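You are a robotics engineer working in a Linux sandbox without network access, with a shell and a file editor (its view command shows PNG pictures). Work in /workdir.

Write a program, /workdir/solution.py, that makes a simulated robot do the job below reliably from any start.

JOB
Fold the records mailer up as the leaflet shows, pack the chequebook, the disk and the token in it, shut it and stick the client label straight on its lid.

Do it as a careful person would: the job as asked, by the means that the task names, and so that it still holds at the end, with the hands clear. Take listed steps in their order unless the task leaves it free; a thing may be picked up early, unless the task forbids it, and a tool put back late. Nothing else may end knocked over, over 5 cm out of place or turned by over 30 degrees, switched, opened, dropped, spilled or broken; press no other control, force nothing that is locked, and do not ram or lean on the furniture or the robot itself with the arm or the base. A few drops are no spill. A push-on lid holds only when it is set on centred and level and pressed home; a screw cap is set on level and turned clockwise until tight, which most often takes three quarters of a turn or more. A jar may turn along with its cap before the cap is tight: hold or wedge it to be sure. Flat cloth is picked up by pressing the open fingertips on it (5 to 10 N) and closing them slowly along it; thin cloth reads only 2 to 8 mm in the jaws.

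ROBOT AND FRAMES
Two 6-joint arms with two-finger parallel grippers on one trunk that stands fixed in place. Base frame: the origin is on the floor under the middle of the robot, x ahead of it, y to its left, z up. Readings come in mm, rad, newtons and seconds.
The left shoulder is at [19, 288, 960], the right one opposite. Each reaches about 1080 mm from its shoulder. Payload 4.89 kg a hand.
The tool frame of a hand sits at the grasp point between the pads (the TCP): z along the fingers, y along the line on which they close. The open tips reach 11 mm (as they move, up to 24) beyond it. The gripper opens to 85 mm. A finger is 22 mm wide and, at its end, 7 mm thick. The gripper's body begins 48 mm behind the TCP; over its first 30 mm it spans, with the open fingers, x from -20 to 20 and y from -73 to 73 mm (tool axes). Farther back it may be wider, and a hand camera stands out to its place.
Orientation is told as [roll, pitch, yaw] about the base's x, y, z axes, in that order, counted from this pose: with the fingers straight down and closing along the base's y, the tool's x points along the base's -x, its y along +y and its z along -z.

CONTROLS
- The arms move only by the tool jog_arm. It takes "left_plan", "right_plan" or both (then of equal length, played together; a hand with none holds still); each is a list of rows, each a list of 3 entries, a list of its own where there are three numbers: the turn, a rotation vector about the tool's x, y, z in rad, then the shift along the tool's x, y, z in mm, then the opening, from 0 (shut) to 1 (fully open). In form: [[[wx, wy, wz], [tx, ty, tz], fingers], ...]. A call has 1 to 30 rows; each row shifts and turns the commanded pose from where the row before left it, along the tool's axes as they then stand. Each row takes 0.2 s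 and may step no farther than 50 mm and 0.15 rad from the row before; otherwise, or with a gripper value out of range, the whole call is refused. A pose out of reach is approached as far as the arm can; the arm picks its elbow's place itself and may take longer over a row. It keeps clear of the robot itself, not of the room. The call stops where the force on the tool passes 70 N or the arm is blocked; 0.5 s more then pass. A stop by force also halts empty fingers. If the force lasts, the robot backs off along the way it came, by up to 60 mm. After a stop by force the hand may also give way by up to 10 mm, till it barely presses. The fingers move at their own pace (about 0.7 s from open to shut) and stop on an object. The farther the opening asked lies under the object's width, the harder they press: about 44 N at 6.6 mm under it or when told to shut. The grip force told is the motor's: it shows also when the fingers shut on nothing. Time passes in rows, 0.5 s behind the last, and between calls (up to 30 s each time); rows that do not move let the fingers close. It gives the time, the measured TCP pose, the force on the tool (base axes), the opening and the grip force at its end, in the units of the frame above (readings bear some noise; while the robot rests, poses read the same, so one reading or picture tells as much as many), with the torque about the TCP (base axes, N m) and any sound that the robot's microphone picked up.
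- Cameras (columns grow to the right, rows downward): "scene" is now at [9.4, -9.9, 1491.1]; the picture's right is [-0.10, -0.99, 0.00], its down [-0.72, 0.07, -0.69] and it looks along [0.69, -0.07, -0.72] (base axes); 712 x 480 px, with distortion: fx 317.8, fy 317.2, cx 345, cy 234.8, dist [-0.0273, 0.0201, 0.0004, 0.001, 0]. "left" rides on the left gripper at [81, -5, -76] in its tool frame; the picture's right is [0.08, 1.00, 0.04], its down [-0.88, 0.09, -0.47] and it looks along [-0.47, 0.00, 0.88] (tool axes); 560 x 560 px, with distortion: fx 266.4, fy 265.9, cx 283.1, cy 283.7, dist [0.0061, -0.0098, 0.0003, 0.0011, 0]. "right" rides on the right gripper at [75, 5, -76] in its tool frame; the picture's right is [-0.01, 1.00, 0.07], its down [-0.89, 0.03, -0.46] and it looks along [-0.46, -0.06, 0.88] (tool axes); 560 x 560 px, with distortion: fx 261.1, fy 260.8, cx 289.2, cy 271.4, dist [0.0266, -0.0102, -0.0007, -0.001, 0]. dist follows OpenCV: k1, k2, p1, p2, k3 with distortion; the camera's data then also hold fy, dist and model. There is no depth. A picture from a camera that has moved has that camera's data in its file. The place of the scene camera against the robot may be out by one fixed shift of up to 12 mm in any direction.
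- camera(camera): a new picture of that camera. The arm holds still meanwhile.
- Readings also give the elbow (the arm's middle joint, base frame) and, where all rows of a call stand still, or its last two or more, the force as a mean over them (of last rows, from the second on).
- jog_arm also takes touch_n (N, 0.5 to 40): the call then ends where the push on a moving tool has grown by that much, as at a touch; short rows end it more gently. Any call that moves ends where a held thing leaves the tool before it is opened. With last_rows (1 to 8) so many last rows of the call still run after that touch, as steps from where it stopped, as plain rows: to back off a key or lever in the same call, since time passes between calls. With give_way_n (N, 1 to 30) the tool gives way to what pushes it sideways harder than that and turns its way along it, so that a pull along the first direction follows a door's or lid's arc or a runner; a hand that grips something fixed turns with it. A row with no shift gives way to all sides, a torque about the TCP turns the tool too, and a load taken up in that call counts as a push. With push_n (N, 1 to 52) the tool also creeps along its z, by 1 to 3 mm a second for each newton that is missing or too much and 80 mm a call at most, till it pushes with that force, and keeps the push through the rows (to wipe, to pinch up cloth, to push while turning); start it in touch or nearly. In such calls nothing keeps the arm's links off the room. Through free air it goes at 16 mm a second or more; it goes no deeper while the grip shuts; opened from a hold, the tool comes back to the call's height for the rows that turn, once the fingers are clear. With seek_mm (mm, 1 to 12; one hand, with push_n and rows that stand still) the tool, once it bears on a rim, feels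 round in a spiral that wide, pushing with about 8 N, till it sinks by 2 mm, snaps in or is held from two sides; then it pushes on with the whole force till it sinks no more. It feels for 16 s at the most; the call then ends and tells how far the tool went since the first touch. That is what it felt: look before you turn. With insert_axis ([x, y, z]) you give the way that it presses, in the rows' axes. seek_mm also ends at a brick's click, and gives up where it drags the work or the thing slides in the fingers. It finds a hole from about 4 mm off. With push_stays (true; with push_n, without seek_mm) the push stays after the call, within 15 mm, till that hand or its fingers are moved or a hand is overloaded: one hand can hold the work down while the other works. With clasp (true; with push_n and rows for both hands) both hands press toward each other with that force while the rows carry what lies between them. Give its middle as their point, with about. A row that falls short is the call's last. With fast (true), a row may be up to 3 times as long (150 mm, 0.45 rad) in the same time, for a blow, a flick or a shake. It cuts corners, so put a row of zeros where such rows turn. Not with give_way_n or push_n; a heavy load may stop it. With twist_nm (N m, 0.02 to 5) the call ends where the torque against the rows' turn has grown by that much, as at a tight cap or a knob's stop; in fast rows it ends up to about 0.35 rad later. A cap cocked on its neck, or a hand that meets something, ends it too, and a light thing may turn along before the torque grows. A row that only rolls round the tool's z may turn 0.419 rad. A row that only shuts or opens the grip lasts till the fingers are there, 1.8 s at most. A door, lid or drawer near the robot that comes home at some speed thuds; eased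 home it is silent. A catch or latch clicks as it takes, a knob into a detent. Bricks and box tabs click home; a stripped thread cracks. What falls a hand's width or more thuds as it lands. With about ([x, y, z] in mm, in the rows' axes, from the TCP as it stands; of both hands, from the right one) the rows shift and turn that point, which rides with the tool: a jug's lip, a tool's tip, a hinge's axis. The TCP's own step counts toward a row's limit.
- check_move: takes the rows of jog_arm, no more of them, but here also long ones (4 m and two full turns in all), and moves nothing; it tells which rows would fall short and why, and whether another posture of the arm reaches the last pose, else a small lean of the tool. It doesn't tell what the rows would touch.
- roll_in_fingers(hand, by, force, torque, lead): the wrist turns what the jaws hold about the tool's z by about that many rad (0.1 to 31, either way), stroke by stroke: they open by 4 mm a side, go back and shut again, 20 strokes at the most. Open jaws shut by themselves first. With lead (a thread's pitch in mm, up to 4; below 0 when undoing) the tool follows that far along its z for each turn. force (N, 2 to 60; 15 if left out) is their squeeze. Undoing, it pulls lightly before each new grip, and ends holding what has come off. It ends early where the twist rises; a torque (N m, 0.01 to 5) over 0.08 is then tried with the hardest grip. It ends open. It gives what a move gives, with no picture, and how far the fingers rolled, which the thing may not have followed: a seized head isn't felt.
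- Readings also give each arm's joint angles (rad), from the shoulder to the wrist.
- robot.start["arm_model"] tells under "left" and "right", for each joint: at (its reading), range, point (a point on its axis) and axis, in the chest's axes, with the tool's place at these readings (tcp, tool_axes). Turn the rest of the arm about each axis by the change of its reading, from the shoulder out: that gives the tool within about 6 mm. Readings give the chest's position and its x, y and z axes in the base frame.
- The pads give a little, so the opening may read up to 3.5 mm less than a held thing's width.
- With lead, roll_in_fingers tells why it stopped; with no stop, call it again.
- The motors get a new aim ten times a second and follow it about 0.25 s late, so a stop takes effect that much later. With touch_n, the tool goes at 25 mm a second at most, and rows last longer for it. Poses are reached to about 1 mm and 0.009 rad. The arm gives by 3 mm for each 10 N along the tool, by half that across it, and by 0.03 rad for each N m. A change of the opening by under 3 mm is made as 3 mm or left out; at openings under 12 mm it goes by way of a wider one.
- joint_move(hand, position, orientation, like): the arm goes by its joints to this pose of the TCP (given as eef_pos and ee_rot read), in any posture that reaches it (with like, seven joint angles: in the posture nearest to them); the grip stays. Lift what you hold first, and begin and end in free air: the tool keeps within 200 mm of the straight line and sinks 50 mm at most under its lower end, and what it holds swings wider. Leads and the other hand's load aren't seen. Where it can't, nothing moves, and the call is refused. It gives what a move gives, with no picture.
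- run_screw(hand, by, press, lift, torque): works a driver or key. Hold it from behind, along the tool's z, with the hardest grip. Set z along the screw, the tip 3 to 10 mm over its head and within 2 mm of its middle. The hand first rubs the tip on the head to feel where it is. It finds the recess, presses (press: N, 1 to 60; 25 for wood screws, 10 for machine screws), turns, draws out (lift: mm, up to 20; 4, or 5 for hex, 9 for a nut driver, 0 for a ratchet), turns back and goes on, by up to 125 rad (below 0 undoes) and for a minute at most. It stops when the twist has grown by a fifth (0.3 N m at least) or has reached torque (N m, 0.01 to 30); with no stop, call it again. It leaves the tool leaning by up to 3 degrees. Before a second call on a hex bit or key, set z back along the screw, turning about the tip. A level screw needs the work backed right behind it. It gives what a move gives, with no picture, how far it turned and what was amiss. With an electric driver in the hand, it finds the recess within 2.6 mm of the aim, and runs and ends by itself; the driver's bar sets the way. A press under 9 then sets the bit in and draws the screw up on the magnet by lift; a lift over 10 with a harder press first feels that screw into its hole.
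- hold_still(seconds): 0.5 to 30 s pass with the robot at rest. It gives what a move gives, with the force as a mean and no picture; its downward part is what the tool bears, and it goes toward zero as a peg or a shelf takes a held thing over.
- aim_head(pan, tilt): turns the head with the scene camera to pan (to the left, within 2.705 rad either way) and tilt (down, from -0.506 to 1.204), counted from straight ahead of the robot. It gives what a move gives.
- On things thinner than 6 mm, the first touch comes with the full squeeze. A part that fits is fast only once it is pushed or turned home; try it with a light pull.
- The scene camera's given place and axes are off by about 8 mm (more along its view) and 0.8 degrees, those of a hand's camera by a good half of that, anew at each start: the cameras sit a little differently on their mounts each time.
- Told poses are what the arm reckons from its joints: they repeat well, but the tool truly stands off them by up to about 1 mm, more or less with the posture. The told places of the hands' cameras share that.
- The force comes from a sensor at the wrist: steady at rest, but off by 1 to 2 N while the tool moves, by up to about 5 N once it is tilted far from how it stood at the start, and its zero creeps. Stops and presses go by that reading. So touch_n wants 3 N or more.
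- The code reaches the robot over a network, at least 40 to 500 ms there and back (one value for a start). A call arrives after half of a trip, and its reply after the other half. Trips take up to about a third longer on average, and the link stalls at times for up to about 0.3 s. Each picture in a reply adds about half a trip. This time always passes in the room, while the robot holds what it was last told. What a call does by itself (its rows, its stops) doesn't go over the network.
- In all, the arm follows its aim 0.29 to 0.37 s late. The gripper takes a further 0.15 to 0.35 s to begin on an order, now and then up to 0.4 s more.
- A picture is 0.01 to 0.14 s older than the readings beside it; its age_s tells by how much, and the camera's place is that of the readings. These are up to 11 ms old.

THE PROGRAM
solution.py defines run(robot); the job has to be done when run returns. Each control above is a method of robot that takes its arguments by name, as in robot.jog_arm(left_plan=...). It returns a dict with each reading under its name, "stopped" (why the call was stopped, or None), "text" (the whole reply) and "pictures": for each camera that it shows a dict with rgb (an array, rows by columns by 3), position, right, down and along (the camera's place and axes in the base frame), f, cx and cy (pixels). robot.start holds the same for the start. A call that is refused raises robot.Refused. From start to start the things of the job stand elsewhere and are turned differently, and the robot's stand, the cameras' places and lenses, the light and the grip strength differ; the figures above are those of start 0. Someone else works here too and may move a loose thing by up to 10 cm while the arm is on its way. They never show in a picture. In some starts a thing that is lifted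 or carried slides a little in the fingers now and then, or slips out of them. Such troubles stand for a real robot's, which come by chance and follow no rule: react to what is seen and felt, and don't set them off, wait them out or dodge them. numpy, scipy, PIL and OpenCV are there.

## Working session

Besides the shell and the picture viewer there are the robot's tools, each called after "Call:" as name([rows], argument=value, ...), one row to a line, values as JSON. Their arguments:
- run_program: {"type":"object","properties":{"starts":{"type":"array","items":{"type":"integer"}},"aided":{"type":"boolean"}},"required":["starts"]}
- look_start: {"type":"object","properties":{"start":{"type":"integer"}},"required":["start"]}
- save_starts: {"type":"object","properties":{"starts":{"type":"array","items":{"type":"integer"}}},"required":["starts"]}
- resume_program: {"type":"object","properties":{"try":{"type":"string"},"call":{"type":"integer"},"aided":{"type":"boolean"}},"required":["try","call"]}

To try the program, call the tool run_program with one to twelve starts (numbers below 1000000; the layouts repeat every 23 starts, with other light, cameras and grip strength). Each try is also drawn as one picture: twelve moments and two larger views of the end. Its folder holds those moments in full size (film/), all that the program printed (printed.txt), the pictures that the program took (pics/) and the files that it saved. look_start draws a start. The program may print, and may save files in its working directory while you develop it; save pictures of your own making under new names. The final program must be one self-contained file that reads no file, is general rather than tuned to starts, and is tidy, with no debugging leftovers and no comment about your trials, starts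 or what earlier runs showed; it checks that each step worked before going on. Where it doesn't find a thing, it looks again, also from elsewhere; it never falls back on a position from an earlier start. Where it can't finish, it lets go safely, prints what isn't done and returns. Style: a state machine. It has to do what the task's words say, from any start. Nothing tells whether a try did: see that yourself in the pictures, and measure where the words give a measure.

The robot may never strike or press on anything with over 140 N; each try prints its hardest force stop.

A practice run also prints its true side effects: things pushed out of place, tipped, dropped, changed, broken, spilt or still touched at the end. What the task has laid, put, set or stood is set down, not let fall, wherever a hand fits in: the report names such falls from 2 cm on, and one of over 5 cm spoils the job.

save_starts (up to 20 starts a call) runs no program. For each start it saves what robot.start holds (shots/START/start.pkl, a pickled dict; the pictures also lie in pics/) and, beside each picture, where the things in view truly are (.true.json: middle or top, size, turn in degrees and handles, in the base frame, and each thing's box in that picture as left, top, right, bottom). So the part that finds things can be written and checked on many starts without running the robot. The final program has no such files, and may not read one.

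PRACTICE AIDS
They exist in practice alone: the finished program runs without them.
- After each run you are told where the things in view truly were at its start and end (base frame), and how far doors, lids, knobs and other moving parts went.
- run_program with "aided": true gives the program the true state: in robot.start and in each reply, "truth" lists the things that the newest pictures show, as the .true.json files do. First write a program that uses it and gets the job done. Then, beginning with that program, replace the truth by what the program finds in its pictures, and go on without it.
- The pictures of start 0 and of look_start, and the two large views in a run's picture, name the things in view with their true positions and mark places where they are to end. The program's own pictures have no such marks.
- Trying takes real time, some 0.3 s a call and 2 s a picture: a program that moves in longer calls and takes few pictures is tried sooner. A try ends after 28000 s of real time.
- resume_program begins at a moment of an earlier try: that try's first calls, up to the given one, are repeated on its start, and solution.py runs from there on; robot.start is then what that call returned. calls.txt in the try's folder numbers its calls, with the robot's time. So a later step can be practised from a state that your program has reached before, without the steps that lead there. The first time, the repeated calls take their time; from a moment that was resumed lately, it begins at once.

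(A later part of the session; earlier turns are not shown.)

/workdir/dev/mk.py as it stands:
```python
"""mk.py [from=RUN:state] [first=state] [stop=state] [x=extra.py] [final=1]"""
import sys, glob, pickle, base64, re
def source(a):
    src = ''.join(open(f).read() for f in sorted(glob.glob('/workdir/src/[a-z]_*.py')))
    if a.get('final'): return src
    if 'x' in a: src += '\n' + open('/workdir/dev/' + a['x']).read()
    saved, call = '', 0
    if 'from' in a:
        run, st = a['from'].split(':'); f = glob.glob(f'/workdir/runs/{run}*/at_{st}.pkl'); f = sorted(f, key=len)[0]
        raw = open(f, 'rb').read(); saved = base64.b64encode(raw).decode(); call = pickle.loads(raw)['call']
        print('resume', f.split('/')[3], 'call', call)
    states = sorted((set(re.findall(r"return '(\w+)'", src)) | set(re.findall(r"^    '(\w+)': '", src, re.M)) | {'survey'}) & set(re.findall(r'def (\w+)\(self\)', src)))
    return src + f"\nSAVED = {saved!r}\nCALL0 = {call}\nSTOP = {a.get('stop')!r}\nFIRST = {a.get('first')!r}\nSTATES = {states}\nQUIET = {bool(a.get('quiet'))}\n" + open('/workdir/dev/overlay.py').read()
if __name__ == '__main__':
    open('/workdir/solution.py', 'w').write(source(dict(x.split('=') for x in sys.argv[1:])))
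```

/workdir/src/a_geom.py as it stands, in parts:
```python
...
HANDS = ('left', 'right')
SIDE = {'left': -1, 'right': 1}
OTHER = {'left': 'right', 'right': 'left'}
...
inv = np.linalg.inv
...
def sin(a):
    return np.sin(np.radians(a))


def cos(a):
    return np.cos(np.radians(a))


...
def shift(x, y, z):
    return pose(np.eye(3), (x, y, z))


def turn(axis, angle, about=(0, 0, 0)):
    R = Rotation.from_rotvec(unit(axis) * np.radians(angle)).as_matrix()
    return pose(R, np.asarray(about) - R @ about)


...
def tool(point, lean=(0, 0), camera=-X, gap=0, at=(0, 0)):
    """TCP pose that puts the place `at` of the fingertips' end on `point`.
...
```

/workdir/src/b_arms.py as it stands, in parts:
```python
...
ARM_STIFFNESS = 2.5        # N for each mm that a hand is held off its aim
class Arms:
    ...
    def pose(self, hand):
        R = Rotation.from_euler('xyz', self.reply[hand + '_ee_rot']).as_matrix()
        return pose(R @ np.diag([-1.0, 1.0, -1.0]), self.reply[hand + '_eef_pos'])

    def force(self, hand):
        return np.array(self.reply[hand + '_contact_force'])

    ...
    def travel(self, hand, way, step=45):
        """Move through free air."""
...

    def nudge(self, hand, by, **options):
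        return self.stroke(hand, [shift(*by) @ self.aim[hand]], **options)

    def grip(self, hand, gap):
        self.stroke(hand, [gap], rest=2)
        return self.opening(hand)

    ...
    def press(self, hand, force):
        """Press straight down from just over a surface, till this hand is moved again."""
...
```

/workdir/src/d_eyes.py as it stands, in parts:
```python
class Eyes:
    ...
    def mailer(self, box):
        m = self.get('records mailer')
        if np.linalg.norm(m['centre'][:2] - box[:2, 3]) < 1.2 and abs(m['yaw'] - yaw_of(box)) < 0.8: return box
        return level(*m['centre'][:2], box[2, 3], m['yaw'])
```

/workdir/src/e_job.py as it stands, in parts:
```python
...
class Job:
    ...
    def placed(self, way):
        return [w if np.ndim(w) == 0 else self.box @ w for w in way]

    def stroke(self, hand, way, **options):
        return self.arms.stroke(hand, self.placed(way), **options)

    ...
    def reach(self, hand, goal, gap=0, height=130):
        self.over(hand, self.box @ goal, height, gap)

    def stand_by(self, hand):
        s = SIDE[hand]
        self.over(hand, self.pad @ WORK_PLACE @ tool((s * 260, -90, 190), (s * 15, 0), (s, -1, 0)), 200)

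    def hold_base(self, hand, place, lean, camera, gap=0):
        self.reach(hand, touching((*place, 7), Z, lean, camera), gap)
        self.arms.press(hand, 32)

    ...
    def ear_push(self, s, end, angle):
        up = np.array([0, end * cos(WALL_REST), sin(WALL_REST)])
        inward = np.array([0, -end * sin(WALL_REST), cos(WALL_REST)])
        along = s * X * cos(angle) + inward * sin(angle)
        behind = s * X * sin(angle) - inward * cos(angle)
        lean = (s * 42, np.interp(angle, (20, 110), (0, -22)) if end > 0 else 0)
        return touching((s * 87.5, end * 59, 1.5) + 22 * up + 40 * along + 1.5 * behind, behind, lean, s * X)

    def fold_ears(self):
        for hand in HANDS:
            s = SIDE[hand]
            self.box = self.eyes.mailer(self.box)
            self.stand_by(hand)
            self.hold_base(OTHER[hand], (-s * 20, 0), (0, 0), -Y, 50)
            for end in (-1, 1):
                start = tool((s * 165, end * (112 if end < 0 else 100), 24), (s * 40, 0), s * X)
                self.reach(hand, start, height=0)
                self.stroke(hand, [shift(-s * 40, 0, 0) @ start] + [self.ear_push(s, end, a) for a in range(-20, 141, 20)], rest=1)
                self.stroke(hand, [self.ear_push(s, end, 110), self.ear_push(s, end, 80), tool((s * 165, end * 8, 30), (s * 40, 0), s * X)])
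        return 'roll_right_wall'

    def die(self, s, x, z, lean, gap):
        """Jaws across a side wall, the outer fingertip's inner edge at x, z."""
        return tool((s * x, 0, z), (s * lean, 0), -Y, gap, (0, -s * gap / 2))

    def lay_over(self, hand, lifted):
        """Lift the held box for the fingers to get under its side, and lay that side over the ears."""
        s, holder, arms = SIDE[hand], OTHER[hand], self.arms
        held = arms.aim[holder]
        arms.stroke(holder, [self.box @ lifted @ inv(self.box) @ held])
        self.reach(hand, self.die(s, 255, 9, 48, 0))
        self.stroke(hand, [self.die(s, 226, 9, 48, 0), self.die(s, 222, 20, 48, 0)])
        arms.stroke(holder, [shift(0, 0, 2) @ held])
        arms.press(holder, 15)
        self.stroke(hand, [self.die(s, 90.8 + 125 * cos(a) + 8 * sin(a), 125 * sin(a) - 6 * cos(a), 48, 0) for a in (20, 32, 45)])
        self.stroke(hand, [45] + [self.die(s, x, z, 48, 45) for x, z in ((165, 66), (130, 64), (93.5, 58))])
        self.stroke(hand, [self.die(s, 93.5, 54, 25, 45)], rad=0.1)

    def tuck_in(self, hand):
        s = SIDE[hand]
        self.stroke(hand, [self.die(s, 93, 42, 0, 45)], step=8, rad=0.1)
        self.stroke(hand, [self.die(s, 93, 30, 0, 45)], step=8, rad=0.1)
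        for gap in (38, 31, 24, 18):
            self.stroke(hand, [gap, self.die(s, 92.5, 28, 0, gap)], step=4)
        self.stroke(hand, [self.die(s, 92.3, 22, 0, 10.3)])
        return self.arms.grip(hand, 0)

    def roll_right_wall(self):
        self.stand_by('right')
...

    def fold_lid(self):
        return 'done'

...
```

```bash
cd /workdir && python3 - <<'E'
s=open('src/e_job.py').read()
a=s.index("    def fold_ears("); b=s.index("    def fold_lid(")
s=s[:a]+'''    def fold_ears(self):
        for hand in HANDS:
            s = SIDE[hand]
            self.box = self.eyes.mailer(self.box)
            self.stand_by(hand)
            self.hold_base(OTHER[hand], (-s * 20, 0), (0, 0), -Y, 50)
            for end in (-1, 1):
                start = tool((s * 165, end * 122, 24), (s * 42, 0), s * X)
                self.reach(hand, start, height=0)
                self.stroke(hand, [shift(-s * 50, 0, 0) @ start] + [self.ear_push(s, end, a) for a in range(-40, 141, 20)], rest=1)
                self.stroke(hand, [self.ear_push(s, end, 110), self.ear_push(s, end, 80), tool((s * 165, end * 8, 30), (s * 42, 0), s * X)])
        return 'roll_right_wall'

    def die(self, s, x, z, lean, gap):
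        """Jaws across a side wall, the outer fingertip's inner edge at x, z."""
        return tool((s * x, 0, z), (s * lean, 0), -Y, gap, (0, -s * gap / 2))

    def lay_over(self, hand):
        """Tip the held box for the fingers to get under its side, and lay that side over the ears."""
        s, holder, arms = SIDE[hand], OTHER[hand], self.arms
        held = arms.aim[holder]
        self.stroke(holder, [turn(Y, -s * 7, (-s * 91, 0, 0)) @ inv(self.box) @ held])
        self.reach(hand, self.die(s, 255, 9, 48, 0))
        self.stroke(hand, [self.die(s, 226, 9, 48, 0), self.die(s, 222, 20, 48, 0)])
        arms.stroke(holder, [held])
        arms.press(holder, 15)
        self.stroke(hand, [self.die(s, 90.8 + 125 * cos(a) + 8 * sin(a), 125 * sin(a) - 6 * cos(a), 48, 0) for a in (20, 32, 45)])
        self.stroke(hand, [45] + [self.die(s, x, z, 48, 45) for x, z in ((165, 66), (130, 62), (96, 52))])

    def tuck_in(self, hand):
        s = SIDE[hand]
        for z, lean, gap in ((42, 44, 45), (33, 30, 45), (27, 15, 42), (24, 5, 32), (22, 0, 22), (22, 0, 15)):
            self.stroke(hand, [gap, self.die(s, 93, z, lean, gap)], step=8, rad=0.1)
        self.stroke(hand, [self.die(s, 92.3, 22, 0, 10.3)])
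        return self.arms.grip(hand, 0)

    def roll_right_wall(self):
        self.stand_by('right')
        self.box = self.eyes.mailer(self.box)
        self.reach('left', turn(X, 3, (0, -59, 1.5)) @ tool((-48, -59, 30), (-20, 0), -X, 3), 30)
        self.arms.grip('left', 0)
        self.lay_over('right')
        self.tuck_in('right')
        return 'roll_left_wall'

    def roll_left_wall(self):
        self.arms.nudge('left', 6 * Z)
        self.arms.grip('left', 25)
        self.stand_by('left')
        self.box = self.eyes.mailer(self.box)
        self.lay_over('left')
        self.tuck_in('left')
        self.arms.grip('left', 25)
        self.stand_by('left')
        return 'fold_lid'

'''+s[b:]
open('src/e_job.py','w').write(s)
E
python3 dev/mk.py from=022:fold_ears stop=roll_left_wall
```

```text
resume 022_start0 call 49
```

Call:
resume_program(try="022_start0", call=49, aided=true)

```text
start 0: the program ran to its end; ended at 232 s after 43 calls; force stops 0; side effects: records front is still touched; records right side is still touched; records right inner is still touched; picture: runs/023_start0/film.png
truly, at the start (base frame, mm): records mailer middle [799.0, -316.0, 738.0], turned -46.0 degrees; chequebook middle [737.0, -42.0, 744.0], turned 91.0 degrees; records mailer inside top [802.0, -313.0, 740.0], turned -46.0 degrees; disk middle [522.0, -40.0, 743.0], turned 8.0 degrees; token middle [807.0, 28.0, 745.0], turned 142.0 degrees; client label middle [1080.0, -372.0, 807.0], turned -40.0 degrees; records mailer left front ear middle [654.0, -298.0, 738.0], turned to -0.0 degrees (shut 90.0, open 0.0); records mailer front wall middle [733.0, -380.0, 738.0], turned to 0.0 degrees (shut 90.0, open 0.0); records mailer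 left wall top middle [686.0, -198.0, 738.0], turned to -0.0 degrees (shut 90.0, open 0.0); records mailer left outer wall middle [712.0, -225.0, 738.0], turned to -0.0 degrees (shut 90.0, open 0.0); records mailer left inner wall middle [660.0, -172.0, 738.0], turned to -0.0 degrees (shut 90.0, open 0.0); records mailer right front ear middle [813.0, -461.0, 738.0], turned to -0.0 degrees (shut 90.0, open 0.0)
truly, at the end (base frame, mm): records mailer middle [657.0, -113.0, 738.0], turned -85.0 degrees; chequebook middle [420.0, 73.0, 740.0], turned -176.0 degrees; records mailer inside top [661.0, -113.0, 740.0], turned -85.0 degrees; disk middle [359.0, -39.0, 740.0], turned 6.0 degrees; token middle [409.0, -120.0, 741.0], turned -175.0 degrees; client label middle [1080.0, -372.0, 807.0], turned -40.0 degrees; records mailer right inner wall middle [663.0, -175.0, 792.0], turned to 105.1 degrees (shut 90.0, open 0.0); records mailer right outer wall middle [665.0, -204.0, 773.0], turned to 89.2 degrees (shut 90.0, open 0.0); records mailer right wall top middle [665.0, -203.0, 811.0], turned to 24.5 degrees (shut 90.0, open 0.0); records mailer right front ear middle [630.0, -203.0, 773.0], turned to 89.4 degrees (shut 90.0, open 0.0); records mailer left front ear middle [613.0, -20.0, 773.0], turned to 70.7 degrees (shut 90.0, open 0.0); records mailer front wall middle [596.0, -118.0, 772.0], turned to 86.0 degrees (shut 90.0, open 0.0); records mailer left outer wall middle [647.0, 12.0, 739.0], turned to 0.5 degrees (shut 90.0, open 0.0); records mailer back wall middle [729.0, -107.0, 771.0], turned to 68.2 degrees (shut 90.0, open 0.0); records mailer left back ear middle [697.0, -13.0, 778.0], turned to 70.6 degrees (shut 90.0, open 0.0); records mailer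 left wall top middle [644.0, 50.0, 739.0], turned to 0.0 degrees (shut 90.0, open 0.0)
truly, parts that move: records mailer left front ear turns from 90 (shut) to 0 (open) degrees: -0 at the start, -78.9 to 137.1 on the way, 70.7 at the end; records mailer front wall turns from 90 (shut) to 0 (open) degrees: 0 at the start, 0 to 161.7 on the way, 86 at the end; records mailer left wall top turns from 90 (shut) to 0 (open) degrees: -0 at the start, -0 to -0 on the way, 0 at the end; records mailer left outer wall turns from 90 (shut) to 0 (open) degrees: -0 at the start, -0 to 6.9 on the way, 0.5 at the end; records mailer left inner wall turns from 90 (shut) to 0 (open) degrees: -0 at the start, -0 to -0 on the way, 0 at the end; records mailer right front ear turns from 90 (shut) to 0 (open) degrees: -0 at the start, -78.9 to 136.7 on the way, 89.4 at the end; records mailer right inner wall turns from 90 (shut) to 0 (open) degrees: 0 at the start, 0 to 105.2 on the way, 105.1 at the end; records mailer right wall top turns from 90 (shut) to 0 (open) degrees: 0 at the start, 0 to 56.3 on the way, 24.5 at the end
Lid=-15 RFe=-39 LBe=-36 RBe=-36 
51 hold_base:1 R 39,20,10 F-1,0,-1 g0.0 M(0,-2,0 y0 t0) 
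52 hold_base:1 R 20,1,10 F0,0,1 g49.6 LFe=-39 
53 hold_base:2 R 20,0,4 F0,-8,30 g52.0 
54 hold_base:2 R 20,0,4 F0,0,30 g52.0 
55 fold_ears:8 L -165,-123,24 F4,0,-1 g0.0 
56 fold_ears:9 L -64,-27,26 F3,1,-1 g0.0 LFe=137 
57 fold_ears:10 L -164,-8,30 F4,0,-1 g0.0 F=81 LFe=71 
58 fold_ears:8 L -166,121,24 F4,-1,-2 g0.0 
59 fold_ears:9 L -63,27,26 F3,0,0 g0.0 LFe=98 LBe=138 
60 fold_ears:10 L -165,7,30 F4,0,-2 g0.0 LFe=71 LBe=71 
61 stand_by:2 R 21,-1,10 F0,0,0 g49.6 M(0,0,0 y0 t0) right hand): the held thing left the tool;
62 stand_by:2 R 20,2,25 F0,0,0 g49.6 
63 stand_by:2 R 262,-88,193 F-1,0,0 g49.6 
64 hold_base:1 L -20,-0,11 F0,0,0 g49.9 
65 hold_base:2 L -20,-1,3 F-4,-8,31 g52.0 
66 hold_base:2 L -20,-1,3 F-1,-1,31 g51.6 
67 fold_ears:8 R 165,-122,23 F-1,-1,0 g0.0 
68 fold_ears:9 R 65,-26,25 F0,0,0 g0.0 F=85 RFe=137 
69 fold_ears:10 R 165,-7,28 F-2,-1,0 g0.0 F=82 RFe=73 
70 fold_ears:8 R 165,121,24 F-1,-1,0 g0.0 
71 fold_ears:9 R 64,28,26 F1,-2,0 g0.0 RFe=96 RBe=135 
72 fold_ears:10 R 166,8,31 F-1,-1,-1 g0.0 B=76 RFe=73 RBe=70 
== roll_right_wall call 72 t=191
73 stand_by:2 R 261,-88,190 F-1,0,0 g0.0 
74 roll_righ:3 L -22,-4,8 F0,-1,1 g49.2 M(0,-1,0 y0 t0) left hand): the held thing left the tool; 
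75 roll_righ:3 L -20,-1,25 F1,-1,0 g49.2 
76 roll_righ:3 L -48,-60,30 F2,0,-1 g30.4 
77 roll_righ:4 L -48,-60,30 F2,0,-1 g2.9 M(-1,1,0 y0 t0) F=87 
78 lay_over:4 L -52,-60,35 F4,-1,1 g2.9 M(-1,0,11 y0 t7) LO=7 
79 lay_over:5 R 256,-0,10 F-1,0,0 g0.0 M(-2,0,11 y0 t7) 
80 lay_over:6 R 222,-0,21 F0,-1,-1 g0.0 RO=2 
81 lay_over:7 L -48,-60,30 F2,0,0 g2.9 M(0,0,1 y0 t1) LO=1 RO=11 RT=5 RI=5 
82 lay_over:8 L -48,-60,30 F2,-2,13 g2.9 M(0,1,1 y0 t0) 
83 lay_over:9 R 185,-0,84 F0,-1,-1 g0.0 M(-1,1,0 y0 t0) RFe=81 RO=38 RT=10 RI=9 
84 lay_over:10 R 82,0,70 F3,-2,3 g45.6 M(-1,2,0 y1 t0) RFe=90 RBe=96 RO=90 RT=47 RI=12 
85 tuck_in:3 R 78,0,62 F4,-3,10 g46.4 B=68 RFe=94 RBe=100 RT=56 RI=36 
86 tuck_in:3 R 74,1,55 F-1,-6,24 g50.4 RFe=89 RBe=89 RO=89 RT=34 RI=94 
87 tuck_in:3 R 73,1,50 F-1,-5,36 g50.4 RT=28 RI=102 
88 tuck_in:3 R 73,1,43 F-10,-6,33 g50.9 RT=25 RI=105 
89 tuck_in:3 R 79,1,31 F-7,1,10 g46.8 M(0,2,0 y0 t0) RI=101 
90 tuck_in:3 R 80,1,29 F-13,0,12 g45.6 M(1,2,0 y0 t0) RI=105 
91 tuck_in:4 R 81,0,29 F-16,0,12 g45.6 M(2,2,0 y0 t0) 
92 tuck_in:5 R 82,0,29 F-15,0,12 g45.6 
== roll_left_wall call 92 t=232
END F=87 B=68 Lid=-15 RFe=89 LBe=71 RBe=89 LFe=71 LO=1 RO=89 RT=25 RI=105
```

```bash
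cd /workdir && python3 - <<'E'
s=open('src/e_job.py').read()
a=s.index("    def roll_right_wall("); b=s.index("    def roll_left_wall(")
s=s[:a]+'''    def square_walls(self):
        """Pinch the tips of both left ears and draw them down, which stands the front and back walls upright."""
        arms = self.arms
        self.stand_by('right')
        self.box = self.eyes.mailer(self.box)

        def astride(x, z):
            return tool((x, 10, z), (0, -33), -Y, 3)
        self.reach('left', astride(-100, 26) @ shift(0, 0, -60), 42, height=110)
        arms.travel('left', self.placed([astride(-100, 26)]))
        arms.grip('left', 2.2)
        for _ in range(6):
            arms.nudge('left', -5 * Z, step=2)
        arms.press('left', 25)
        return 'roll_right_wall'

    def roll_right_wall(self):
        self.box = self.eyes.mailer(self.box)
        self.lay_over('right')
        self.tuck_in('right')
        return 'roll_left_wall'

'''+s[b:]
s=s.replace("""(s * 42, 0), s * X)])
        return 'roll_right_wall'""","""(s * 42, 0), s * X)])
        return 'square_walls'""")
s=s.replace("""        held = arms.aim[holder]
""","""        arms.ease(holder)
        held = arms.aim[holder]
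""")
open('src/e_job.py','w').write(s)
s=open('src/b_arms.py').read()
s=s.replace("""    def nudge(self""","""    def ease(self, hand):
        \"\"\"Take the push off a pressing hand, and leave it where it is.\"\"\"
        if hand in self.pressing:
            self.nudge(hand, self.force(hand)[2] / ARM_STIFFNESS * Z, step=4)
            self.aim[hand] = self.pose(hand)

    def nudge(self""")
open('src/b_arms.py','w').write(s)
E
python3 dev/mk.py from=023:roll_right_wall first=square_walls stop=roll_left_wall
```

```text
resume 023_start0 call 72
```

Call:
resume_program(try="023_start0", call=72, aided=true)

```text
start 0: the program ran to its end; ended at 247 s after 30 calls; force stops 0; side effects: records left front ear is still touched; records left back ear is still touched; records right side is still touched; records right inner is still touched; picture: runs/024_start0/film.png
truly, at the start (base frame, mm): records mailer middle [799.0, -316.0, 738.0], turned -46.0 degrees; chequebook middle [737.0, -42.0, 744.0], turned 91.0 degrees; records mailer inside top [802.0, -313.0, 740.0], turned -46.0 degrees; disk middle [522.0, -40.0, 743.0], turned 8.0 degrees; token middle [807.0, 28.0, 745.0], turned 142.0 degrees; client label middle [1080.0, -372.0, 807.0], turned -40.0 degrees; records mailer left front ear middle [654.0, -298.0, 738.0], turned to -0.0 degrees (shut 90.0, open 0.0); records mailer front wall middle [733.0, -380.0, 738.0], turned to 0.0 degrees (shut 90.0, open 0.0); records mailer left wall top middle [686.0, -198.0, 738.0], turned to -0.0 degrees (shut 90.0, open 0.0); records mailer left outer wall middle [712.0, -225.0, 738.0], turned to -0.0 degrees (shut 90.0, open 0.0); records mailer left inner wall middle [660.0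, -172.0, 738.0], turned to -0.0 degrees (shut 90.0, open 0.0); records mailer right front ear middle [813.0, -461.0, 738.0], turned to -0.0 degrees (shut 90.0, open 0.0)
truly, at the end (base frame, mm): records mailer middle [659.0, -111.0, 738.0], turned -83.0 degrees; chequebook middle [420.0, 73.0, 740.0], turned -176.0 degrees; records mailer inside top [663.0, -111.0, 740.0], turned -83.0 degrees; disk middle [359.0, -39.0, 740.0], turned 6.0 degrees; token middle [409.0, -120.0, 741.0], turned -175.0 degrees; client label middle [1081.0, -372.0, 807.0], turned -40.0 degrees; records mailer right inner wall middle [667.0, -181.0, 783.0], turned to 113.2 degrees (shut 90.0, open 0.0); records mailer right outer wall middle [670.0, -202.0, 773.0], turned to 89.5 degrees (shut 90.0, open 0.0); records mailer right wall top middle [670.0, -200.0, 810.0], turned to 37.2 degrees (shut 90.0, open 0.0); records mailer left front ear middle [609.0, -26.0, 776.0], turned to 82.1 degrees (shut 90.0, open 0.0); records mailer left back ear middle [689.0, -16.0, 777.0], turned to 82.9 degrees (shut 90.0, open 0.0); records mailer right front ear middle [631.0, -203.0, 776.0], turned to 89.4 degrees (shut 90.0, open 0.0); records mailer left outer wall middle [644.0, 13.0, 739.0], turned to 0.6 degrees (shut 90.0, open 0.0); records mailer back wall middle [725.0, -103.0, 772.0], turned to 77.1 degrees (shut 90.0, open 0.0); records mailer front wall middle [594.0, -119.0, 772.0], turned to 79.7 degrees (shut 90.0, open 0.0); records mailer left lid wing middle [747.0, 5.0, 857.0], turned to 0.5 degrees (shut 90.0, open 0.0)
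truly, parts that move: records mailer left front ear turns from 90 (shut) to 0 (open) degrees: -0 at the start, -38.9 to 137.1 on the way, 82.1 at the end; records mailer front wall turns from 90 (shut) to 0 (open) degrees: 0 at the start, 0 to 86 on the way, 79.7 at the end; records mailer left wall top turns from 90 (shut) to 0 (open) degrees: -0 at the start, -0 to -0 on the way, 0 at the end; records mailer left outer wall turns from 90 (shut) to 0 (open) degrees: -0 at the start, -0 to 7.7 on the way, 0.6 at the end; records mailer left inner wall turns from 90 (shut) to 0 (open) degrees: -0 at the start, -0 to -0 on the way, -0 at the end; records mailer right front ear turns from 90 (shut) to 0 (open) degrees: -0 at the start, -38.9 to 136.7 on the way, 89.4 at the end; records mailer back wall turns from 90 (shut) to 0 (open) degrees: 80.8 at the start, 74.3 to 80.8 on the way, 77.1 at the end; records mailer right back ear turns from 90 (shut) to 0 (open) degrees: -35.9 at the start, -35.9 to 135.2 on the way, 89.3 at the end
== square_walls call 72 t=191
73 stand_by:2 R 261,-88,189 F-1,0,-1 g0.0 M(0,0,0 y0 t0) F=82 B=76 Lid=-15 LFe=71 RFe=73 LBe=71 RBe=70 
74 square_wa:8 L -22,-4,8 F1,0,1 g49.2 M(0,-1,0 y0 t0) left hand): the held thing left the tool; 
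75 square_wa:8 L -21,-1,24 F1,0,0 g49.2 
76 square_wa:8 L -100,-24,78 F1,0,1 g42.4 
77 square_wa:9 L -101,9,28 F0,-1,0 g42.4 
78 square_wa:10 L -100,10,27 F2,0,4 g3.6 M(-3,5,3 y3 t1) F=80 B=74 LFe=80 LBe=82 LO=2 
79 square_wa:12 L -100,10,27 F1,-2,14 g3.6 
80 square_wa:12 L -100,10,27 F-1,-3,24 g3.6 M(-3,5,3 y3 t2) 
81 square_wa:12 L -99,10,27 F-2,-4,33 g3.6 
82 square_wa:12 L -100,10,27 F-3,-5,42 g3.6 
83 square_wa:12 L -98,10,26 F-4,-7,51 g3.6 LFe=82 LBe=83 
84 square_wa:12 L -98,10,26 F-5,-8,59 g3.6 B=76 
85 square_wa:13 L -98,10,25 F1,-4,23 g3.6 
86 square_wa:13 L -97,10,26 F1,-6,26 g3.6 M(-3,5,3 y3 t1) LFe=84 LBe=85 
== roll_right_wall call 86 t=216
87 lay_over:3 L -94,10,26 F2,-2,6 g3.1 M(0,0,2 y-1 t1) 
88 lay_over:5 L -97,11,25 F3,-2,6 g3.1 M(-2,-1,13 y-1 t8) LFe=85 LO=8 
89 lay_over:6 R 255,-0,9 F-1,0,0 g0.0 M(-3,-1,12 y-1 t8) LBe=86 
90 lay_over:7 R 222,-0,20 F-1,-1,-1 g0.0 
91 lay_over:8 L -94,11,26 F0,0,7 g3.1 M(-2,-1,3 y-1 t1) LFe=87 LO=1 RO=9 RT=5 RI=4 
92 lay_over:9 L -94,11,26 F1,1,15 g3.1 M(-2,-1,2 y-1 t1) LBe=87 
93 lay_over:10 R 185,0,84 F0,0,-1 g0.0 M(-2,-1,3 y-2 t2) RO=36 RT=9 RI=8 
94 lay_over:11 R 82,0,70 F3,1,3 g46.0 M(-2,-1,1 y-2 t0) RFe=113 RBe=106 RO=94 RT=36 RI=11 
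95 tuck_in:3 R 78,0,61 F4,-1,7 g46.0 M(-2,-1,0 y-2 t0) RBe=108 RT=64 RI=14 
96 tuck_in:3 R 71,1,59 F-7,-7,33 g50.4 RFe=119 RT=58 RI=43 
97 tuck_in:3 R 72,1,45 F-4,-5,26 g50.4 RFe=89 RBe=89 RO=89 RT=43 RI=105 
98 tuck_in:3 R 73,1,39 F-12,-5,26 g48.8 RT=41 RI=107 
99 tuck_in:3 R 74,1,33 F-19,0,18 g48.8 M(-1,-1,0 y-1 t0) RT=39 RI=109 
100 tuck_in:3 R 78,1,32 F-20,0,12 g49.6 M(2,-1,0 y-1 t0) LFe=84 LBe=85 RT=38 RI=111 
101 tuck_in:4 R 79,1,32 F-22,-1,12 g49.6 M(3,-1,0 y-1 t0) 
102 tuck_in:5 R 79,1,31 F-21,0,11 g49.2 LFe=82 LBe=83 RI=113 
== roll_left_wall call 102 t=247
END F=80 B=76 Lid=-15 LFe=82 RFe=89 LBe=83 RBe=89 LO=1 RO=89 RT=38 RI=113
```

```bash
cd /workdir && python3 - <<'E'
s=open('src/e_job.py').read()
a=s.index("    def square_walls("); b=s.index("    def roll_right_wall(")
s=s[:a]+'''    def square_walls(self):
        """Stroke both left ears down, which stands the front and back walls upright, and pinch their tips."""
        arms = self.arms
        self.box = self.eyes.mailer(self.box)

        def astride(x, z):
            return tool((x, 10, z), (0, -33), -Y, 3)
        self.reach('left', astride(-100, 34) @ shift(0, 0, -60), 42, height=110)
        self.hold_base('right', (45, 0), (20, 0), -Y)
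        arms.travel('left', self.placed([astride(-100, 34)]))
        self.stroke('left', [9, astride(-80, 34)], step=7, rest=2)
        for z in (28, 22, 16, 10, 12):
            self.stroke('left', [astride(-80, z)], step=4)
        self.stroke('left', [0, astride(-87.5, 12)], step=2, rest=3)
        self.stand_by('right')
        return 'roll_right_wall'

'''+s[b:]
open('src/e_job.py','w').write(s)
E
python3 dev/mk.py from=023:roll_right_wall first=square_walls stop=roll_left_wall
```

```text
resume 023_start0 call 72
```

Call:
resume_program(try="023_start0", call=72, aided=true)

```text
start 0: the program ran to its end; ended at 247 s after 31 calls; force stops 0; side effects: records left front ear is still touched; records left back ear is still touched; records right side is still touched; records right inner is still touched; picture: runs/025_start0/film.png
truly, at the start (base frame, mm): records mailer middle [799.0, -316.0, 738.0], turned -46.0 degrees; chequebook middle [737.0, -42.0, 744.0], turned 91.0 degrees; records mailer inside top [802.0, -313.0, 740.0], turned -46.0 degrees; disk middle [522.0, -40.0, 743.0], turned 8.0 degrees; token middle [807.0, 28.0, 745.0], turned 142.0 degrees; client label middle [1080.0, -372.0, 807.0], turned -40.0 degrees; records mailer left front ear middle [654.0, -298.0, 738.0], turned to -0.0 degrees (shut 90.0, open 0.0); records mailer front wall middle [733.0, -380.0, 738.0], turned to 0.0 degrees (shut 90.0, open 0.0); records mailer left wall top middle [686.0, -198.0, 738.0], turned to -0.0 degrees (shut 90.0, open 0.0); records mailer left outer wall middle [712.0, -225.0, 738.0], turned to -0.0 degrees (shut 90.0, open 0.0); records mailer left inner wall middle [660.0, -172.0, 738.0], turned to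 -0.0 degrees (shut 90.0, open 0.0); records mailer right front ear middle [813.0, -461.0, 738.0], turned to -0.0 degrees (shut 90.0, open 0.0)
truly, at the end (base frame, mm): records mailer middle [653.0, -115.0, 738.0], turned -86.0 degrees; chequebook middle [420.0, 73.0, 740.0], turned -176.0 degrees; records mailer inside top [657.0, -115.0, 740.0], turned -86.0 degrees; disk middle [359.0, -39.0, 740.0], turned 6.0 degrees; token middle [409.0, -120.0, 741.0], turned -175.0 degrees; client label middle [1080.0, -372.0, 807.0], turned -40.0 degrees; records mailer right inner wall middle [658.0, -182.0, 786.0], turned to 111.9 degrees (shut 90.0, open 0.0); records mailer right wall top middle [660.0, -204.0, 810.0], turned to 31.6 degrees (shut 90.0, open 0.0); records mailer right outer wall middle [660.0, -206.0, 773.0], turned to 89.4 degrees (shut 90.0, open 0.0); records mailer left front ear middle [609.0, -30.0, 775.0], turned to 89.8 degrees (shut 90.0, open 0.0); records mailer right front ear middle [622.0, -205.0, 775.0], turned to 89.4 degrees (shut 90.0, open 0.0); records mailer left back ear middle [688.0, -24.0, 777.0], turned to 89.5 degrees (shut 90.0, open 0.0); records mailer right back ear middle [702.0, -199.0, 777.0], turned to 89.3 degrees (shut 90.0, open 0.0); records mailer left outer wall middle [644.0, 10.0, 739.0], turned to 0.6 degrees (shut 90.0, open 0.0); records mailer left wall top middle [641.0, 48.0, 739.0], turned to 0.0 degrees (shut 90.0, open 0.0); records mailer front wall middle [590.0, -120.0, 772.0], turned to 82.1 degrees (shut 90.0, open 0.0)
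truly, parts that move: records mailer left front ear turns from 90 (shut) to 0 (open) degrees: -0 at the start, -0 to 98.5 on the way, 89.8 at the end; records mailer front wall turns from 90 (shut) to 0 (open) degrees: 0 at the start, 0 to 82.5 on the way, 82.1 at the end; records mailer left wall top turns from 90 (shut) to 0 (open) degrees: -0 at the start, -0 to -0 on the way, 0 at the end; records mailer left outer wall turns from 90 (shut) to 0 (open) degrees: -0 at the start, -0 to 6.7 on the way, 0.6 at the end; records mailer left inner wall turns from 90 (shut) to 0 (open) degrees: -0 at the start, -0 to -0 on the way, 0 at the end; records mailer right front ear turns from 90 (shut) to 0 (open) degrees: -0 at the start, -0 to 123.3 on the way, 89.4 at the end; records mailer right wall top turns from 90 (shut) to 0 (open) degrees: 0 at the start, 0 to 65 on the way, 31.6 at the end; records mailer right inner wall turns from 90 (shut) to 0 (open) degrees: 0 at the start, 0 to 111.9 on the way, 111.9 at the end
== square_walls call 72 t=191
73 square_wa:7 L -23,-5,8 F1,-1,0 g49.2 M(0,-1,0 y0 t0) F=82 B=76 LFe=71 RFe=73 LBe=71 RBe=70 left hand): the held thing left the tool; 
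74 square_wa:7 L -20,-1,25 F1,-1,0 g49.2 
75 square_wa:7 L -101,-24,86 F1,-1,1 g42.4 
76 hold_base:1 R 45,-0,10 F-1,0,0 g0.0 
77 hold_base:2 R 45,0,4 F-2,-9,31 g0.0 
78 hold_base:2 R 45,0,4 F-1,1,32 g0.0 
79 square_wa:9 L -100,9,36 F1,0,1 g42.4 
80 square_wa:10 L -80,10,33 F0,-1,1 g8.8 B=74 LFe=97 LBe=97 
81 square_wa:12 L -80,11,28 F0,0,1 g8.8 
82 square_wa:12 L -80,10,21 F0,0,1 g8.8 LFe=98 
83 square_wa:12 L -80,11,16 F-1,-1,2 g8.8 
84 square_wa:12 L -79,11,14 F-1,2,11 g8.8 LBe=99 
85 square_wa:12 L -80,12,14 F0,1,6 g8.8 
86 square_wa:13 L -87,11,15 F0,2,9 g3.1 B=73 LFe=92 LBe=92 
87 stand_by:2 R 44,-3,11 F-1,0,-1 g0.0 M(1,-2,0 y-1 t0) 
88 stand_by:2 R 262,-89,190 F-1,0,-1 g0.0 M(1,-4,0 y-1 t0) Lid=-16 
== roll_right_wall call 88 t=222
89 lay_over:5 L -89,13,15 F2,1,9 g3.1 M(-1,0,11 y0 t7) LO=7 
90 lay_over:6 R 255,-1,9 F-1,-1,0 g0.0 
91 lay_over:7 R 222,-1,20 F0,-1,-1 g0.0 M(-1,1,11 y0 t7) RO=2 
92 lay_over:8 L -88,13,14 F0,0,9 g2.9 M(0,1,1 y0 t0) LO=1 RO=11 RT=6 RI=5 
93 lay_over:9 L -87,14,14 F-1,-1,18 g2.9 B=74 
94 lay_over:10 R 185,0,85 F0,-1,-1 g0.0 RO=39 RT=9 RI=8 
95 lay_over:11 R 82,1,70 F3,-1,3 g46.0 M(0,2,0 y0 t0) RFe=110 RBe=100 RO=93 RT=41 RI=12 
96 tuck_in:3 R 79,1,61 F4,-3,7 g46.4 RBe=106 RT=65 RI=16 
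97 tuck_in:3 R 70,1,58 F-8,-6,30 g50.4 RFe=123 RBe=105 RT=55 RI=49 
98 tuck_in:3 R 74,1,47 F0,-5,31 g48.4 RFe=89 RBe=89 RO=89 RT=32 RI=109 
99 tuck_in:3 R 75,1,43 F-8,-6,33 g47.5 
100 tuck_in:3 R 75,2,38 F-17,-2,27 g48.0 
101 tuck_in:3 R 77,2,35 F-23,-2,21 g49.2 M(2,2,0 y0 t0) LBe=90 RI=111 
102 tuck_in:4 R 78,2,35 F-25,-1,20 g49.2 M(3,2,0 y0 t0) LFe=90 
103 tuck_in:5 R 78,2,35 F-25,-2,20 g49.2 
== roll_left_wall call 103 t=247
END F=82 B=74 LFe=90 RFe=89 LBe=90 RBe=89 Lid=-16 LO=1 RO=89 RT=32 RI=111
```

```bash
cd /workdir && python3 - <<'E'
s=open('src/e_job.py').read()
a=s.index("    def square_walls("); b=s.index("    def roll_right_wall(")
s=s[:a]+'''    def square_walls(self):
        """Pinch the left back ear and turn it down, which stands the back wall upright."""
        arms = self.arms
        self.stand_by('right')
        self.box = self.eyes.mailer(self.box)

        def on_ear(wall):
            return turn(X, wall - 90, (0, 59, 1.5)) @ turn(Z, -19, (-87.5, 59, 0)) @ tool((-87.5, 32, 28), (0, -20), -Y, 3)
        self.reach('left', on_ear(76), 32, height=110)
        arms.grip('left', 0)
        self.stroke('left', [on_ear(89)])
        return 'roll_right_wall'

'''+s[b:]
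open('src/e_job.py','w').write(s)
E
python3 dev/mk.py from=023:roll_right_wall first=square_walls stop=roll_left_wall
```

```text
resume 023_start0 call 72
```

Call:
resume_program(try="023_start0", call=72, aided=true)

```text
start 0: the program ran to its end; ended at 230 s after 22 calls; force stops 0; side effects: records right front ear is still touched; records right back ear is still touched; records left back ear is still touched; records right inner is still touched; picture: runs/026_start0/film.png
truly, at the start (base frame, mm): records mailer middle [799.0, -316.0, 738.0], turned -46.0 degrees; chequebook middle [737.0, -42.0, 744.0], turned 91.0 degrees; records mailer inside top [802.0, -313.0, 740.0], turned -46.0 degrees; disk middle [522.0, -40.0, 743.0], turned 8.0 degrees; token middle [807.0, 28.0, 745.0], turned 142.0 degrees; client label middle [1080.0, -372.0, 807.0], turned -40.0 degrees; records mailer left front ear middle [654.0, -298.0, 738.0], turned to -0.0 degrees (shut 90.0, open 0.0); records mailer front wall middle [733.0, -380.0, 738.0], turned to 0.0 degrees (shut 90.0, open 0.0); records mailer left wall top middle [686.0, -198.0, 738.0], turned to -0.0 degrees (shut 90.0, open 0.0); records mailer left outer wall middle [712.0, -225.0, 738.0], turned to -0.0 degrees (shut 90.0, open 0.0); records mailer left inner wall middle [660.0, -172.0, 738.0], turned to -0.0 degrees (shut 90.0, open 0.0); records mailer right front ear middle [813.0, -461.0, 738.0], turned to -0.0 degrees (shut 90.0, open 0.0)
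truly, at the end (base frame, mm): records mailer middle [655.0, -113.0, 739.0], turned -85.0 degrees; chequebook middle [420.0, 73.0, 740.0], turned -176.0 degrees; records mailer inside top [659.0, -113.0, 741.0], turned -85.0 degrees; disk middle [359.0, -39.0, 740.0], turned 6.0 degrees; token middle [409.0, -120.0, 741.0], turned -175.0 degrees; client label middle [1080.0, -372.0, 807.0], turned -40.0 degrees; records mailer left back ear middle [680.0, -14.0, 772.0], turned to 70.8 degrees (shut 90.0, open 0.0); records mailer right back ear middle [696.0, -197.0, 774.0], turned to 89.9 degrees (shut 90.0, open 0.0); records mailer right front ear middle [625.0, -203.0, 777.0], turned to 89.9 degrees (shut 90.0, open 0.0); records mailer right inner wall middle [666.0, -236.0, 752.0], turned to 55.0 degrees (shut 90.0, open 0.0); records mailer right outer wall middle [666.0, -238.0, 739.0], turned to -2.2 degrees (shut 90.0, open 0.0); records mailer left outer wall middle [643.0, 12.0, 739.0], turned to 1.5 degrees (shut 90.0, open 0.0); records mailer left front ear middle [606.0, -20.0, 775.0], turned to 70.7 degrees (shut 90.0, open 0.0); records mailer right wall top middle [669.0, -271.0, 742.0], turned to 113.7 degrees (shut 90.0, open 0.0); records mailer left wall top middle [639.0, 50.0, 739.0], turned to 0.1 degrees (shut 90.0, open 0.0); records mailer back wall middle [714.0, -107.0, 774.0], turned to 89.4 degrees (shut 90.0, open 0.0)
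truly, parts that move: records mailer left front ear turns from 90 (shut) to 0 (open) degrees: -0 at the start, -0 to 70.8 on the way, 70.7 at the end; records mailer front wall turns from 90 (shut) to 0 (open) degrees: 0 at the start, 0 to 81.5 on the way, 81.4 at the end; records mailer left wall top turns from 90 (shut) to 0 (open) degrees: -0 at the start, -0 to 0.1 on the way, 0.1 at the end; records mailer left outer wall turns from 90 (shut) to 0 (open) degrees: -0 at the start, -0 to 6.6 on the way, 1.5 at the end; records mailer left inner wall turns from 90 (shut) to 0 (open) degrees: -0 at the start, -0 to -0 on the way, 0 at the end; records mailer right front ear turns from 90 (shut) to 0 (open) degrees: -0 at the start, -0 to 99.1 on the way, 89.9 at the end; records mailer right wall top turns from 90 (shut) to 0 (open) degrees: 0 at the start, 0 to 157.7 on the way, 113.7 at the end; records mailer right inner wall turns from 90 (shut) to 0 (open) degrees: 0 at the start, 0 to 55 on the way, 55 at the end
== square_walls call 72 t=191
73 stand_by:2 R 261,-88,190 F-1,0,0 g0.0 M(0,0,0 y0 t0) F=82 B=76 Lid=-15 LFe=71 RFe=73 LBe=71 RBe=70 
74 square_wa:8 L -22,-4,8 F0,-1,1 g49.2 M(0,-1,0 y0 t0) left hand): the held thing left the tool; 
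75 square_wa:8 L -21,-1,25 F1,-1,1 g49.2 
76 square_wa:8 L -96,40,34 F1,0,0 g32.4 
77 square_wa:9 L -96,41,33 F1,0,0 g3.1 M(1,-1,0 y0 t0) 
78 square_wa:10 L -96,34,28 F1,0,0 g3.1 M(1,0,1 y1 t0) B=89 
== roll_right_wall call 78 t=203
79 lay_over:5 L -100,36,27 F3,0,0 g2.9 M(0,0,11 y0 t7) LO=6 
80 lay_over:6 R 255,-1,10 F-1,0,0 g0.0 
81 lay_over:7 R 222,-0,21 F0,0,-1 g0.0 RO=2 
82 lay_over:8 L -96,36,28 F0,-1,0 g3.1 M(2,0,2 y0 t1) LO=1 RO=11 RT=6 RI=5 
83 lay_over:9 L -96,36,28 F-2,-4,14 g3.1 M(2,1,2 y0 t1) RO=10 RT=7 
84 lay_over:9 L -96,36,28 F1,-2,16 g3.1 RI=6 
85 lay_over:10 R 185,0,83 F1,0,-2 g0.0 M(2,1,3 y0 t2) RT=50 RI=13 
86 lay_over:11 R 81,0,69 F1,-1,1 g45.6 M(1,0,1 y0 t0) RFe=85 RBe=84 RO=6 RT=135 RI=9 
87 tuck_in:3 R 78,0,58 F0,0,1 g45.6 RFe=88 RBe=87 RO=2 RT=144 
88 tuck_in:3 R 74,1,45 F-1,0,2 g45.1 RFe=90 RBe=90 RO=-1 RT=150 
89 tuck_in:3 R 73,1,33 F-1,0,2 g42.4 M(1,0,1 y-1 t0) B=90 RFe=94 RBe=95 RT=153 
90 tuck_in:3 R 77,1,26 F-1,0,2 g32.4 RFe=97 RBe=98 RT=156 
91 tuck_in:3 R 82,1,23 F-1,0,2 g22.3 RFe=99 RBe=100 RT=158 
92 tuck_in:3 R 85,0,23 F-3,-1,3 g15.6 
93 tuck_in:4 R 86,1,23 F-4,-1,4 g16.1 
94 tuck_in:5 R 90,0,24 F5,-2,7 g5.2 M(1,0,1 y-1 t1) RFe=90 RBe=90 RO=-2 RT=114 RI=55 
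== roll_left_wall call 94 t=230
END F=82 B=90 Lid=-15 LFe=71 RFe=90 LBe=71 RBe=90 LO=1 RO=-2 RT=114 RI=55
```

```bash
cd /workdir && python3 - <<'E'
s=open('src/e_job.py').read()
a=s.index("    def lay_over("); b=s.index("    def fold_lid(")
s=s[:a]+'''    def raise_side(self, hand):
        """Tip the held box for the fingers to get under its side, and raise that side against the ears."""
        s, holder, arms = SIDE[hand], OTHER[hand], self.arms
        held = arms.aim[holder]
        self.stroke(holder, [turn(Y, -s * 7, (-s * 91, 0, 0)) @ inv(self.box) @ held])
        self.reach(hand, self.die(s, 255, 9, 48, 0))
        self.stroke(hand, [self.die(s, 226, 9, 48, 0), self.die(s, 222, 20, 48, 0)])
        arms.stroke(holder, [shift(0, 0, -3) @ held])
        self.stroke(hand, [self.die(s, 90.8 + 125 * cos(a) + 8 * sin(a), 125 * sin(a) - 6 * cos(a), 48, 0) for a in (20, 32, 45)])

    def tuck_in(self, hand):
        s = SIDE[hand]
        self.stroke(hand, [45] + [self.die(s, x, z, 48, 45) for x, z in ((165, 66), (130, 62), (96, 52))])
        for z, lean, gap in ((42, 44, 45), (33, 30, 45), (27, 15, 42), (24, 5, 32), (22, 0, 22), (22, 0, 15)):
            self.stroke(hand, [gap, self.die(s, 93, z, lean, gap)], step=8, rad=0.1)
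        self.stroke(hand, [self.die(s, 92.3, 22, 0, 10.3)])
        return self.arms.grip(hand, 0)

    def roll_right_wall(self):
        """Pinch the left back ear and turn it down, which stands the back wall upright."""
        arms = self.arms
        self.stand_by('right')
        self.box = self.eyes.mailer(self.box)

        def on_ear(wall):
            return turn(X, wall - 90, (0, 59, 1.5)) @ turn(Z, -19, (-87.5, 59, 0)) @ tool((-87.5, 32, 28), (0, -20), -Y, 3)
        self.reach('left', on_ear(76), 32, height=110)
        arms.grip('left', 0)
        self.raise_side('right')
        self.stroke('left', [shift(0, 0, -4) @ on_ear(89)])
        return 'lock_right_wall'

    def lock_right_wall(self):
        self.tuck_in('right')
        return 'roll_left_wall'

    def roll_left_wall(self):
        self.arms.nudge('left', 4 * Z)
        self.arms.grip('left', 25)
        self.stand_by('left')
        self.box = self.eyes.mailer(self.box)
        self.raise_side('left')
        self.tuck_in('left')
        self.arms.grip('left', 25)
        self.stand_by('left')
        return 'fold_lid'

'''+s[b:]
s=s.replace("return 'square_walls'","return 'roll_right_wall'")
open('src/e_job.py','w').write(s)
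E
python3 dev/mk.py from=023:roll_right_wall stop=roll_left_wall
```

```text
resume 023_start0 call 72
```

Call:
resume_program(try="023_start0", call=72, aided=true)

```text
start 0: the program ran to its end; ended at 228 s after 20 calls; force stops 0; side effects: records left back ear is still touched; records right side is still touched; records right inner is still touched; picture: runs/027_start0/film.png
truly, at the start (base frame, mm): records mailer middle [799.0, -316.0, 738.0], turned -46.0 degrees; chequebook middle [737.0, -42.0, 744.0], turned 91.0 degrees; records mailer inside top [802.0, -313.0, 740.0], turned -46.0 degrees; disk middle [522.0, -40.0, 743.0], turned 8.0 degrees; token middle [807.0, 28.0, 745.0], turned 142.0 degrees; client label middle [1080.0, -372.0, 807.0], turned -40.0 degrees; records mailer left front ear middle [654.0, -298.0, 738.0], turned to -0.0 degrees (shut 90.0, open 0.0); records mailer front wall middle [733.0, -380.0, 738.0], turned to 0.0 degrees (shut 90.0, open 0.0); records mailer left wall top middle [686.0, -198.0, 738.0], turned to -0.0 degrees (shut 90.0, open 0.0); records mailer left outer wall middle [712.0, -225.0, 738.0], turned to -0.0 degrees (shut 90.0, open 0.0); records mailer left inner wall middle [660.0, -172.0, 738.0], turned to -0.0 degrees (shut 90.0, open 0.0); records mailer right front ear middle [813.0, -461.0, 738.0], turned to -0.0 degrees (shut 90.0, open 0.0)
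truly, at the end (base frame, mm): records mailer middle [661.0, -115.0, 738.0], turned -81.0 degrees; chequebook middle [420.0, 73.0, 740.0], turned -176.0 degrees; records mailer inside top [665.0, -115.0, 740.0], turned -81.0 degrees; disk middle [359.0, -39.0, 740.0], turned 6.0 degrees; token middle [409.0, -120.0, 741.0], turned -175.0 degrees; client label middle [1080.0, -372.0, 807.0], turned -40.0 degrees; records mailer right inner wall middle [674.0, -199.0, 777.0], turned to 119.3 degrees (shut 90.0, open 0.0); records mailer left back ear middle [681.0, -14.0, 772.0], turned to 67.5 degrees (shut 90.0, open 0.0); records mailer right outer wall middle [675.0, -205.0, 773.0], turned to 90.3 degrees (shut 90.0, open 0.0); records mailer right wall top middle [674.0, -202.0, 809.0], turned to 60.3 degrees (shut 90.0, open 0.0); records mailer right front ear middle [637.0, -207.0, 775.0], turned to 89.9 degrees (shut 90.0, open 0.0); records mailer right back ear middle [707.0, -197.0, 772.0], turned to 89.9 degrees (shut 90.0, open 0.0); records mailer left outer wall middle [643.0, 9.0, 739.0], turned to 0.4 degrees (shut 90.0, open 0.0); records mailer left front ear middle [608.0, -26.0, 775.0], turned to 70.6 degrees (shut 90.0, open 0.0); records mailer left wall top middle [637.0, 46.0, 739.0], turned to 0.3 degrees (shut 90.0, open 0.0); records mailer front wall middle [598.0, -125.0, 772.0], turned to 81.5 degrees (shut 90.0, open 0.0)
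truly, parts that move: records mailer left front ear turns from 90 (shut) to 0 (open) degrees: -0 at the start, -0 to 70.8 on the way, 70.6 at the end; records mailer front wall turns from 90 (shut) to 0 (open) degrees: 0 at the start, 0 to 81.5 on the way, 81.5 at the end; records mailer left wall top turns from 90 (shut) to 0 (open) degrees: -0 at the start, -0 to 0.3 on the way, 0.3 at the end; records mailer left outer wall turns from 90 (shut) to 0 (open) degrees: -0 at the start, -0 to 5.7 on the way, 0.4 at the end; records mailer left inner wall turns from 90 (shut) to 0 (open) degrees: -0 at the start, -0 to 0.1 on the way, 0.1 at the end; records mailer right front ear turns from 90 (shut) to 0 (open) degrees: -0 at the start, -0 to 99.2 on the way, 89.9 at the end; records mailer right wall top turns from 90 (shut) to 0 (open) degrees: 0 at the start, 0 to 72.3 on the way, 60.3 at the end; records mailer right inner wall turns from 90 (shut) to 0 (open) degrees: 0 at the start, 0 to 119.7 on the way, 119.3 at the end
== roll_right_wall call 72 t=191
73 stand_by:2 R 261,-88,189 F-1,0,-1 g0.0 M(0,0,0 y0 t0) F=82 B=76 Lid=-15 LFe=71 RFe=73 LBe=71 RBe=70 
74 roll_righ:8 L -22,-4,8 F1,0,1 g49.2 M(0,-1,0 y0 t0) left hand): the held thing left the tool; 
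75 roll_righ:8 L -21,-1,24 F1,0,0 g49.2 
76 roll_righ:8 L -97,41,34 F0,-1,0 g32.4 
77 roll_righ:9 L -96,41,34 F0,-1,0 g3.1 M(1,-1,0 y0 t0) 
78 raise_sid:4 L -100,41,33 F1,0,0 g3.1 M(2,3,10 y3 t6) LBe=68 LO=6 
79 raise_sid:5 R 255,-0,10 F-1,0,0 g0.0 M(4,6,9 y4 t5) LBe=66 
80 raise_sid:6 R 223,-1,22 F4,-1,0 g0.0 M(2,6,8 y4 t5) RO=4 RT=5 RI=4 
81 raise_sid:7 L -96,41,33 F-2,-1,5 g3.1 M(6,6,1 y4 t1) LBe=68 LO=1 RO=12 RT=8 RI=7 
82 raise_sid:8 R 185,0,84 F0,-1,-1 g0.0 M(4,4,7 y2 t6) B=82 LBe=69 RO=38 RT=10 RI=8 
83 roll_righ:11 L -95,35,28 F0,4,10 g3.1 M(7,6,2 y4 t1) B=90 LBe=67 RO=41 
== lock_right_wall call 83 t=212
84 tuck_in:2 R 83,-0,70 F6,-3,2 g46.8 M(6,7,1 y3 t0) RFe=94 RBe=90 RO=90 RT=54 RI=12 
85 tuck_in:4 R 82,0,62 F14,-3,10 g47.5 M(4,6,0 y3 t0) RFe=99 RBe=92 RT=72 RI=13 
86 tuck_in:4 R 81,1,56 F20,-9,25 g50.4 M(3,7,0 y3 t0) RFe=96 RBe=108 RT=65 RI=60 
87 tuck_in:4 R 83,1,51 F26,-11,38 g49.2 M(2,7,0 y3 t0) RFe=93 RBe=96 RT=59 RI=97 
88 tuck_in:4 R 84,1,49 F21,-10,45 g50.4 RBe=94 RI=104 
89 tuck_in:4 R 81,2,31 F-2,2,15 g44.9 M(4,7,0 y4 t0) RFe=90 RBe=90 RI=113 
90 tuck_in:4 R 82,2,31 F-8,0,13 g43.2 RT=60 RI=118 
91 tuck_in:5 R 83,1,31 F-10,0,15 g42.4 M(5,6,0 y4 t0) RI=120 
92 tuck_in:6 R 83,1,31 F-10,0,14 g42.4 
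== roll_left_wall call 92 t=228
END F=82 B=90 Lid=-15 LFe=71 RFe=90 LBe=67 RBe=90 LO=1 RO=90 RT=60 RI=120
```

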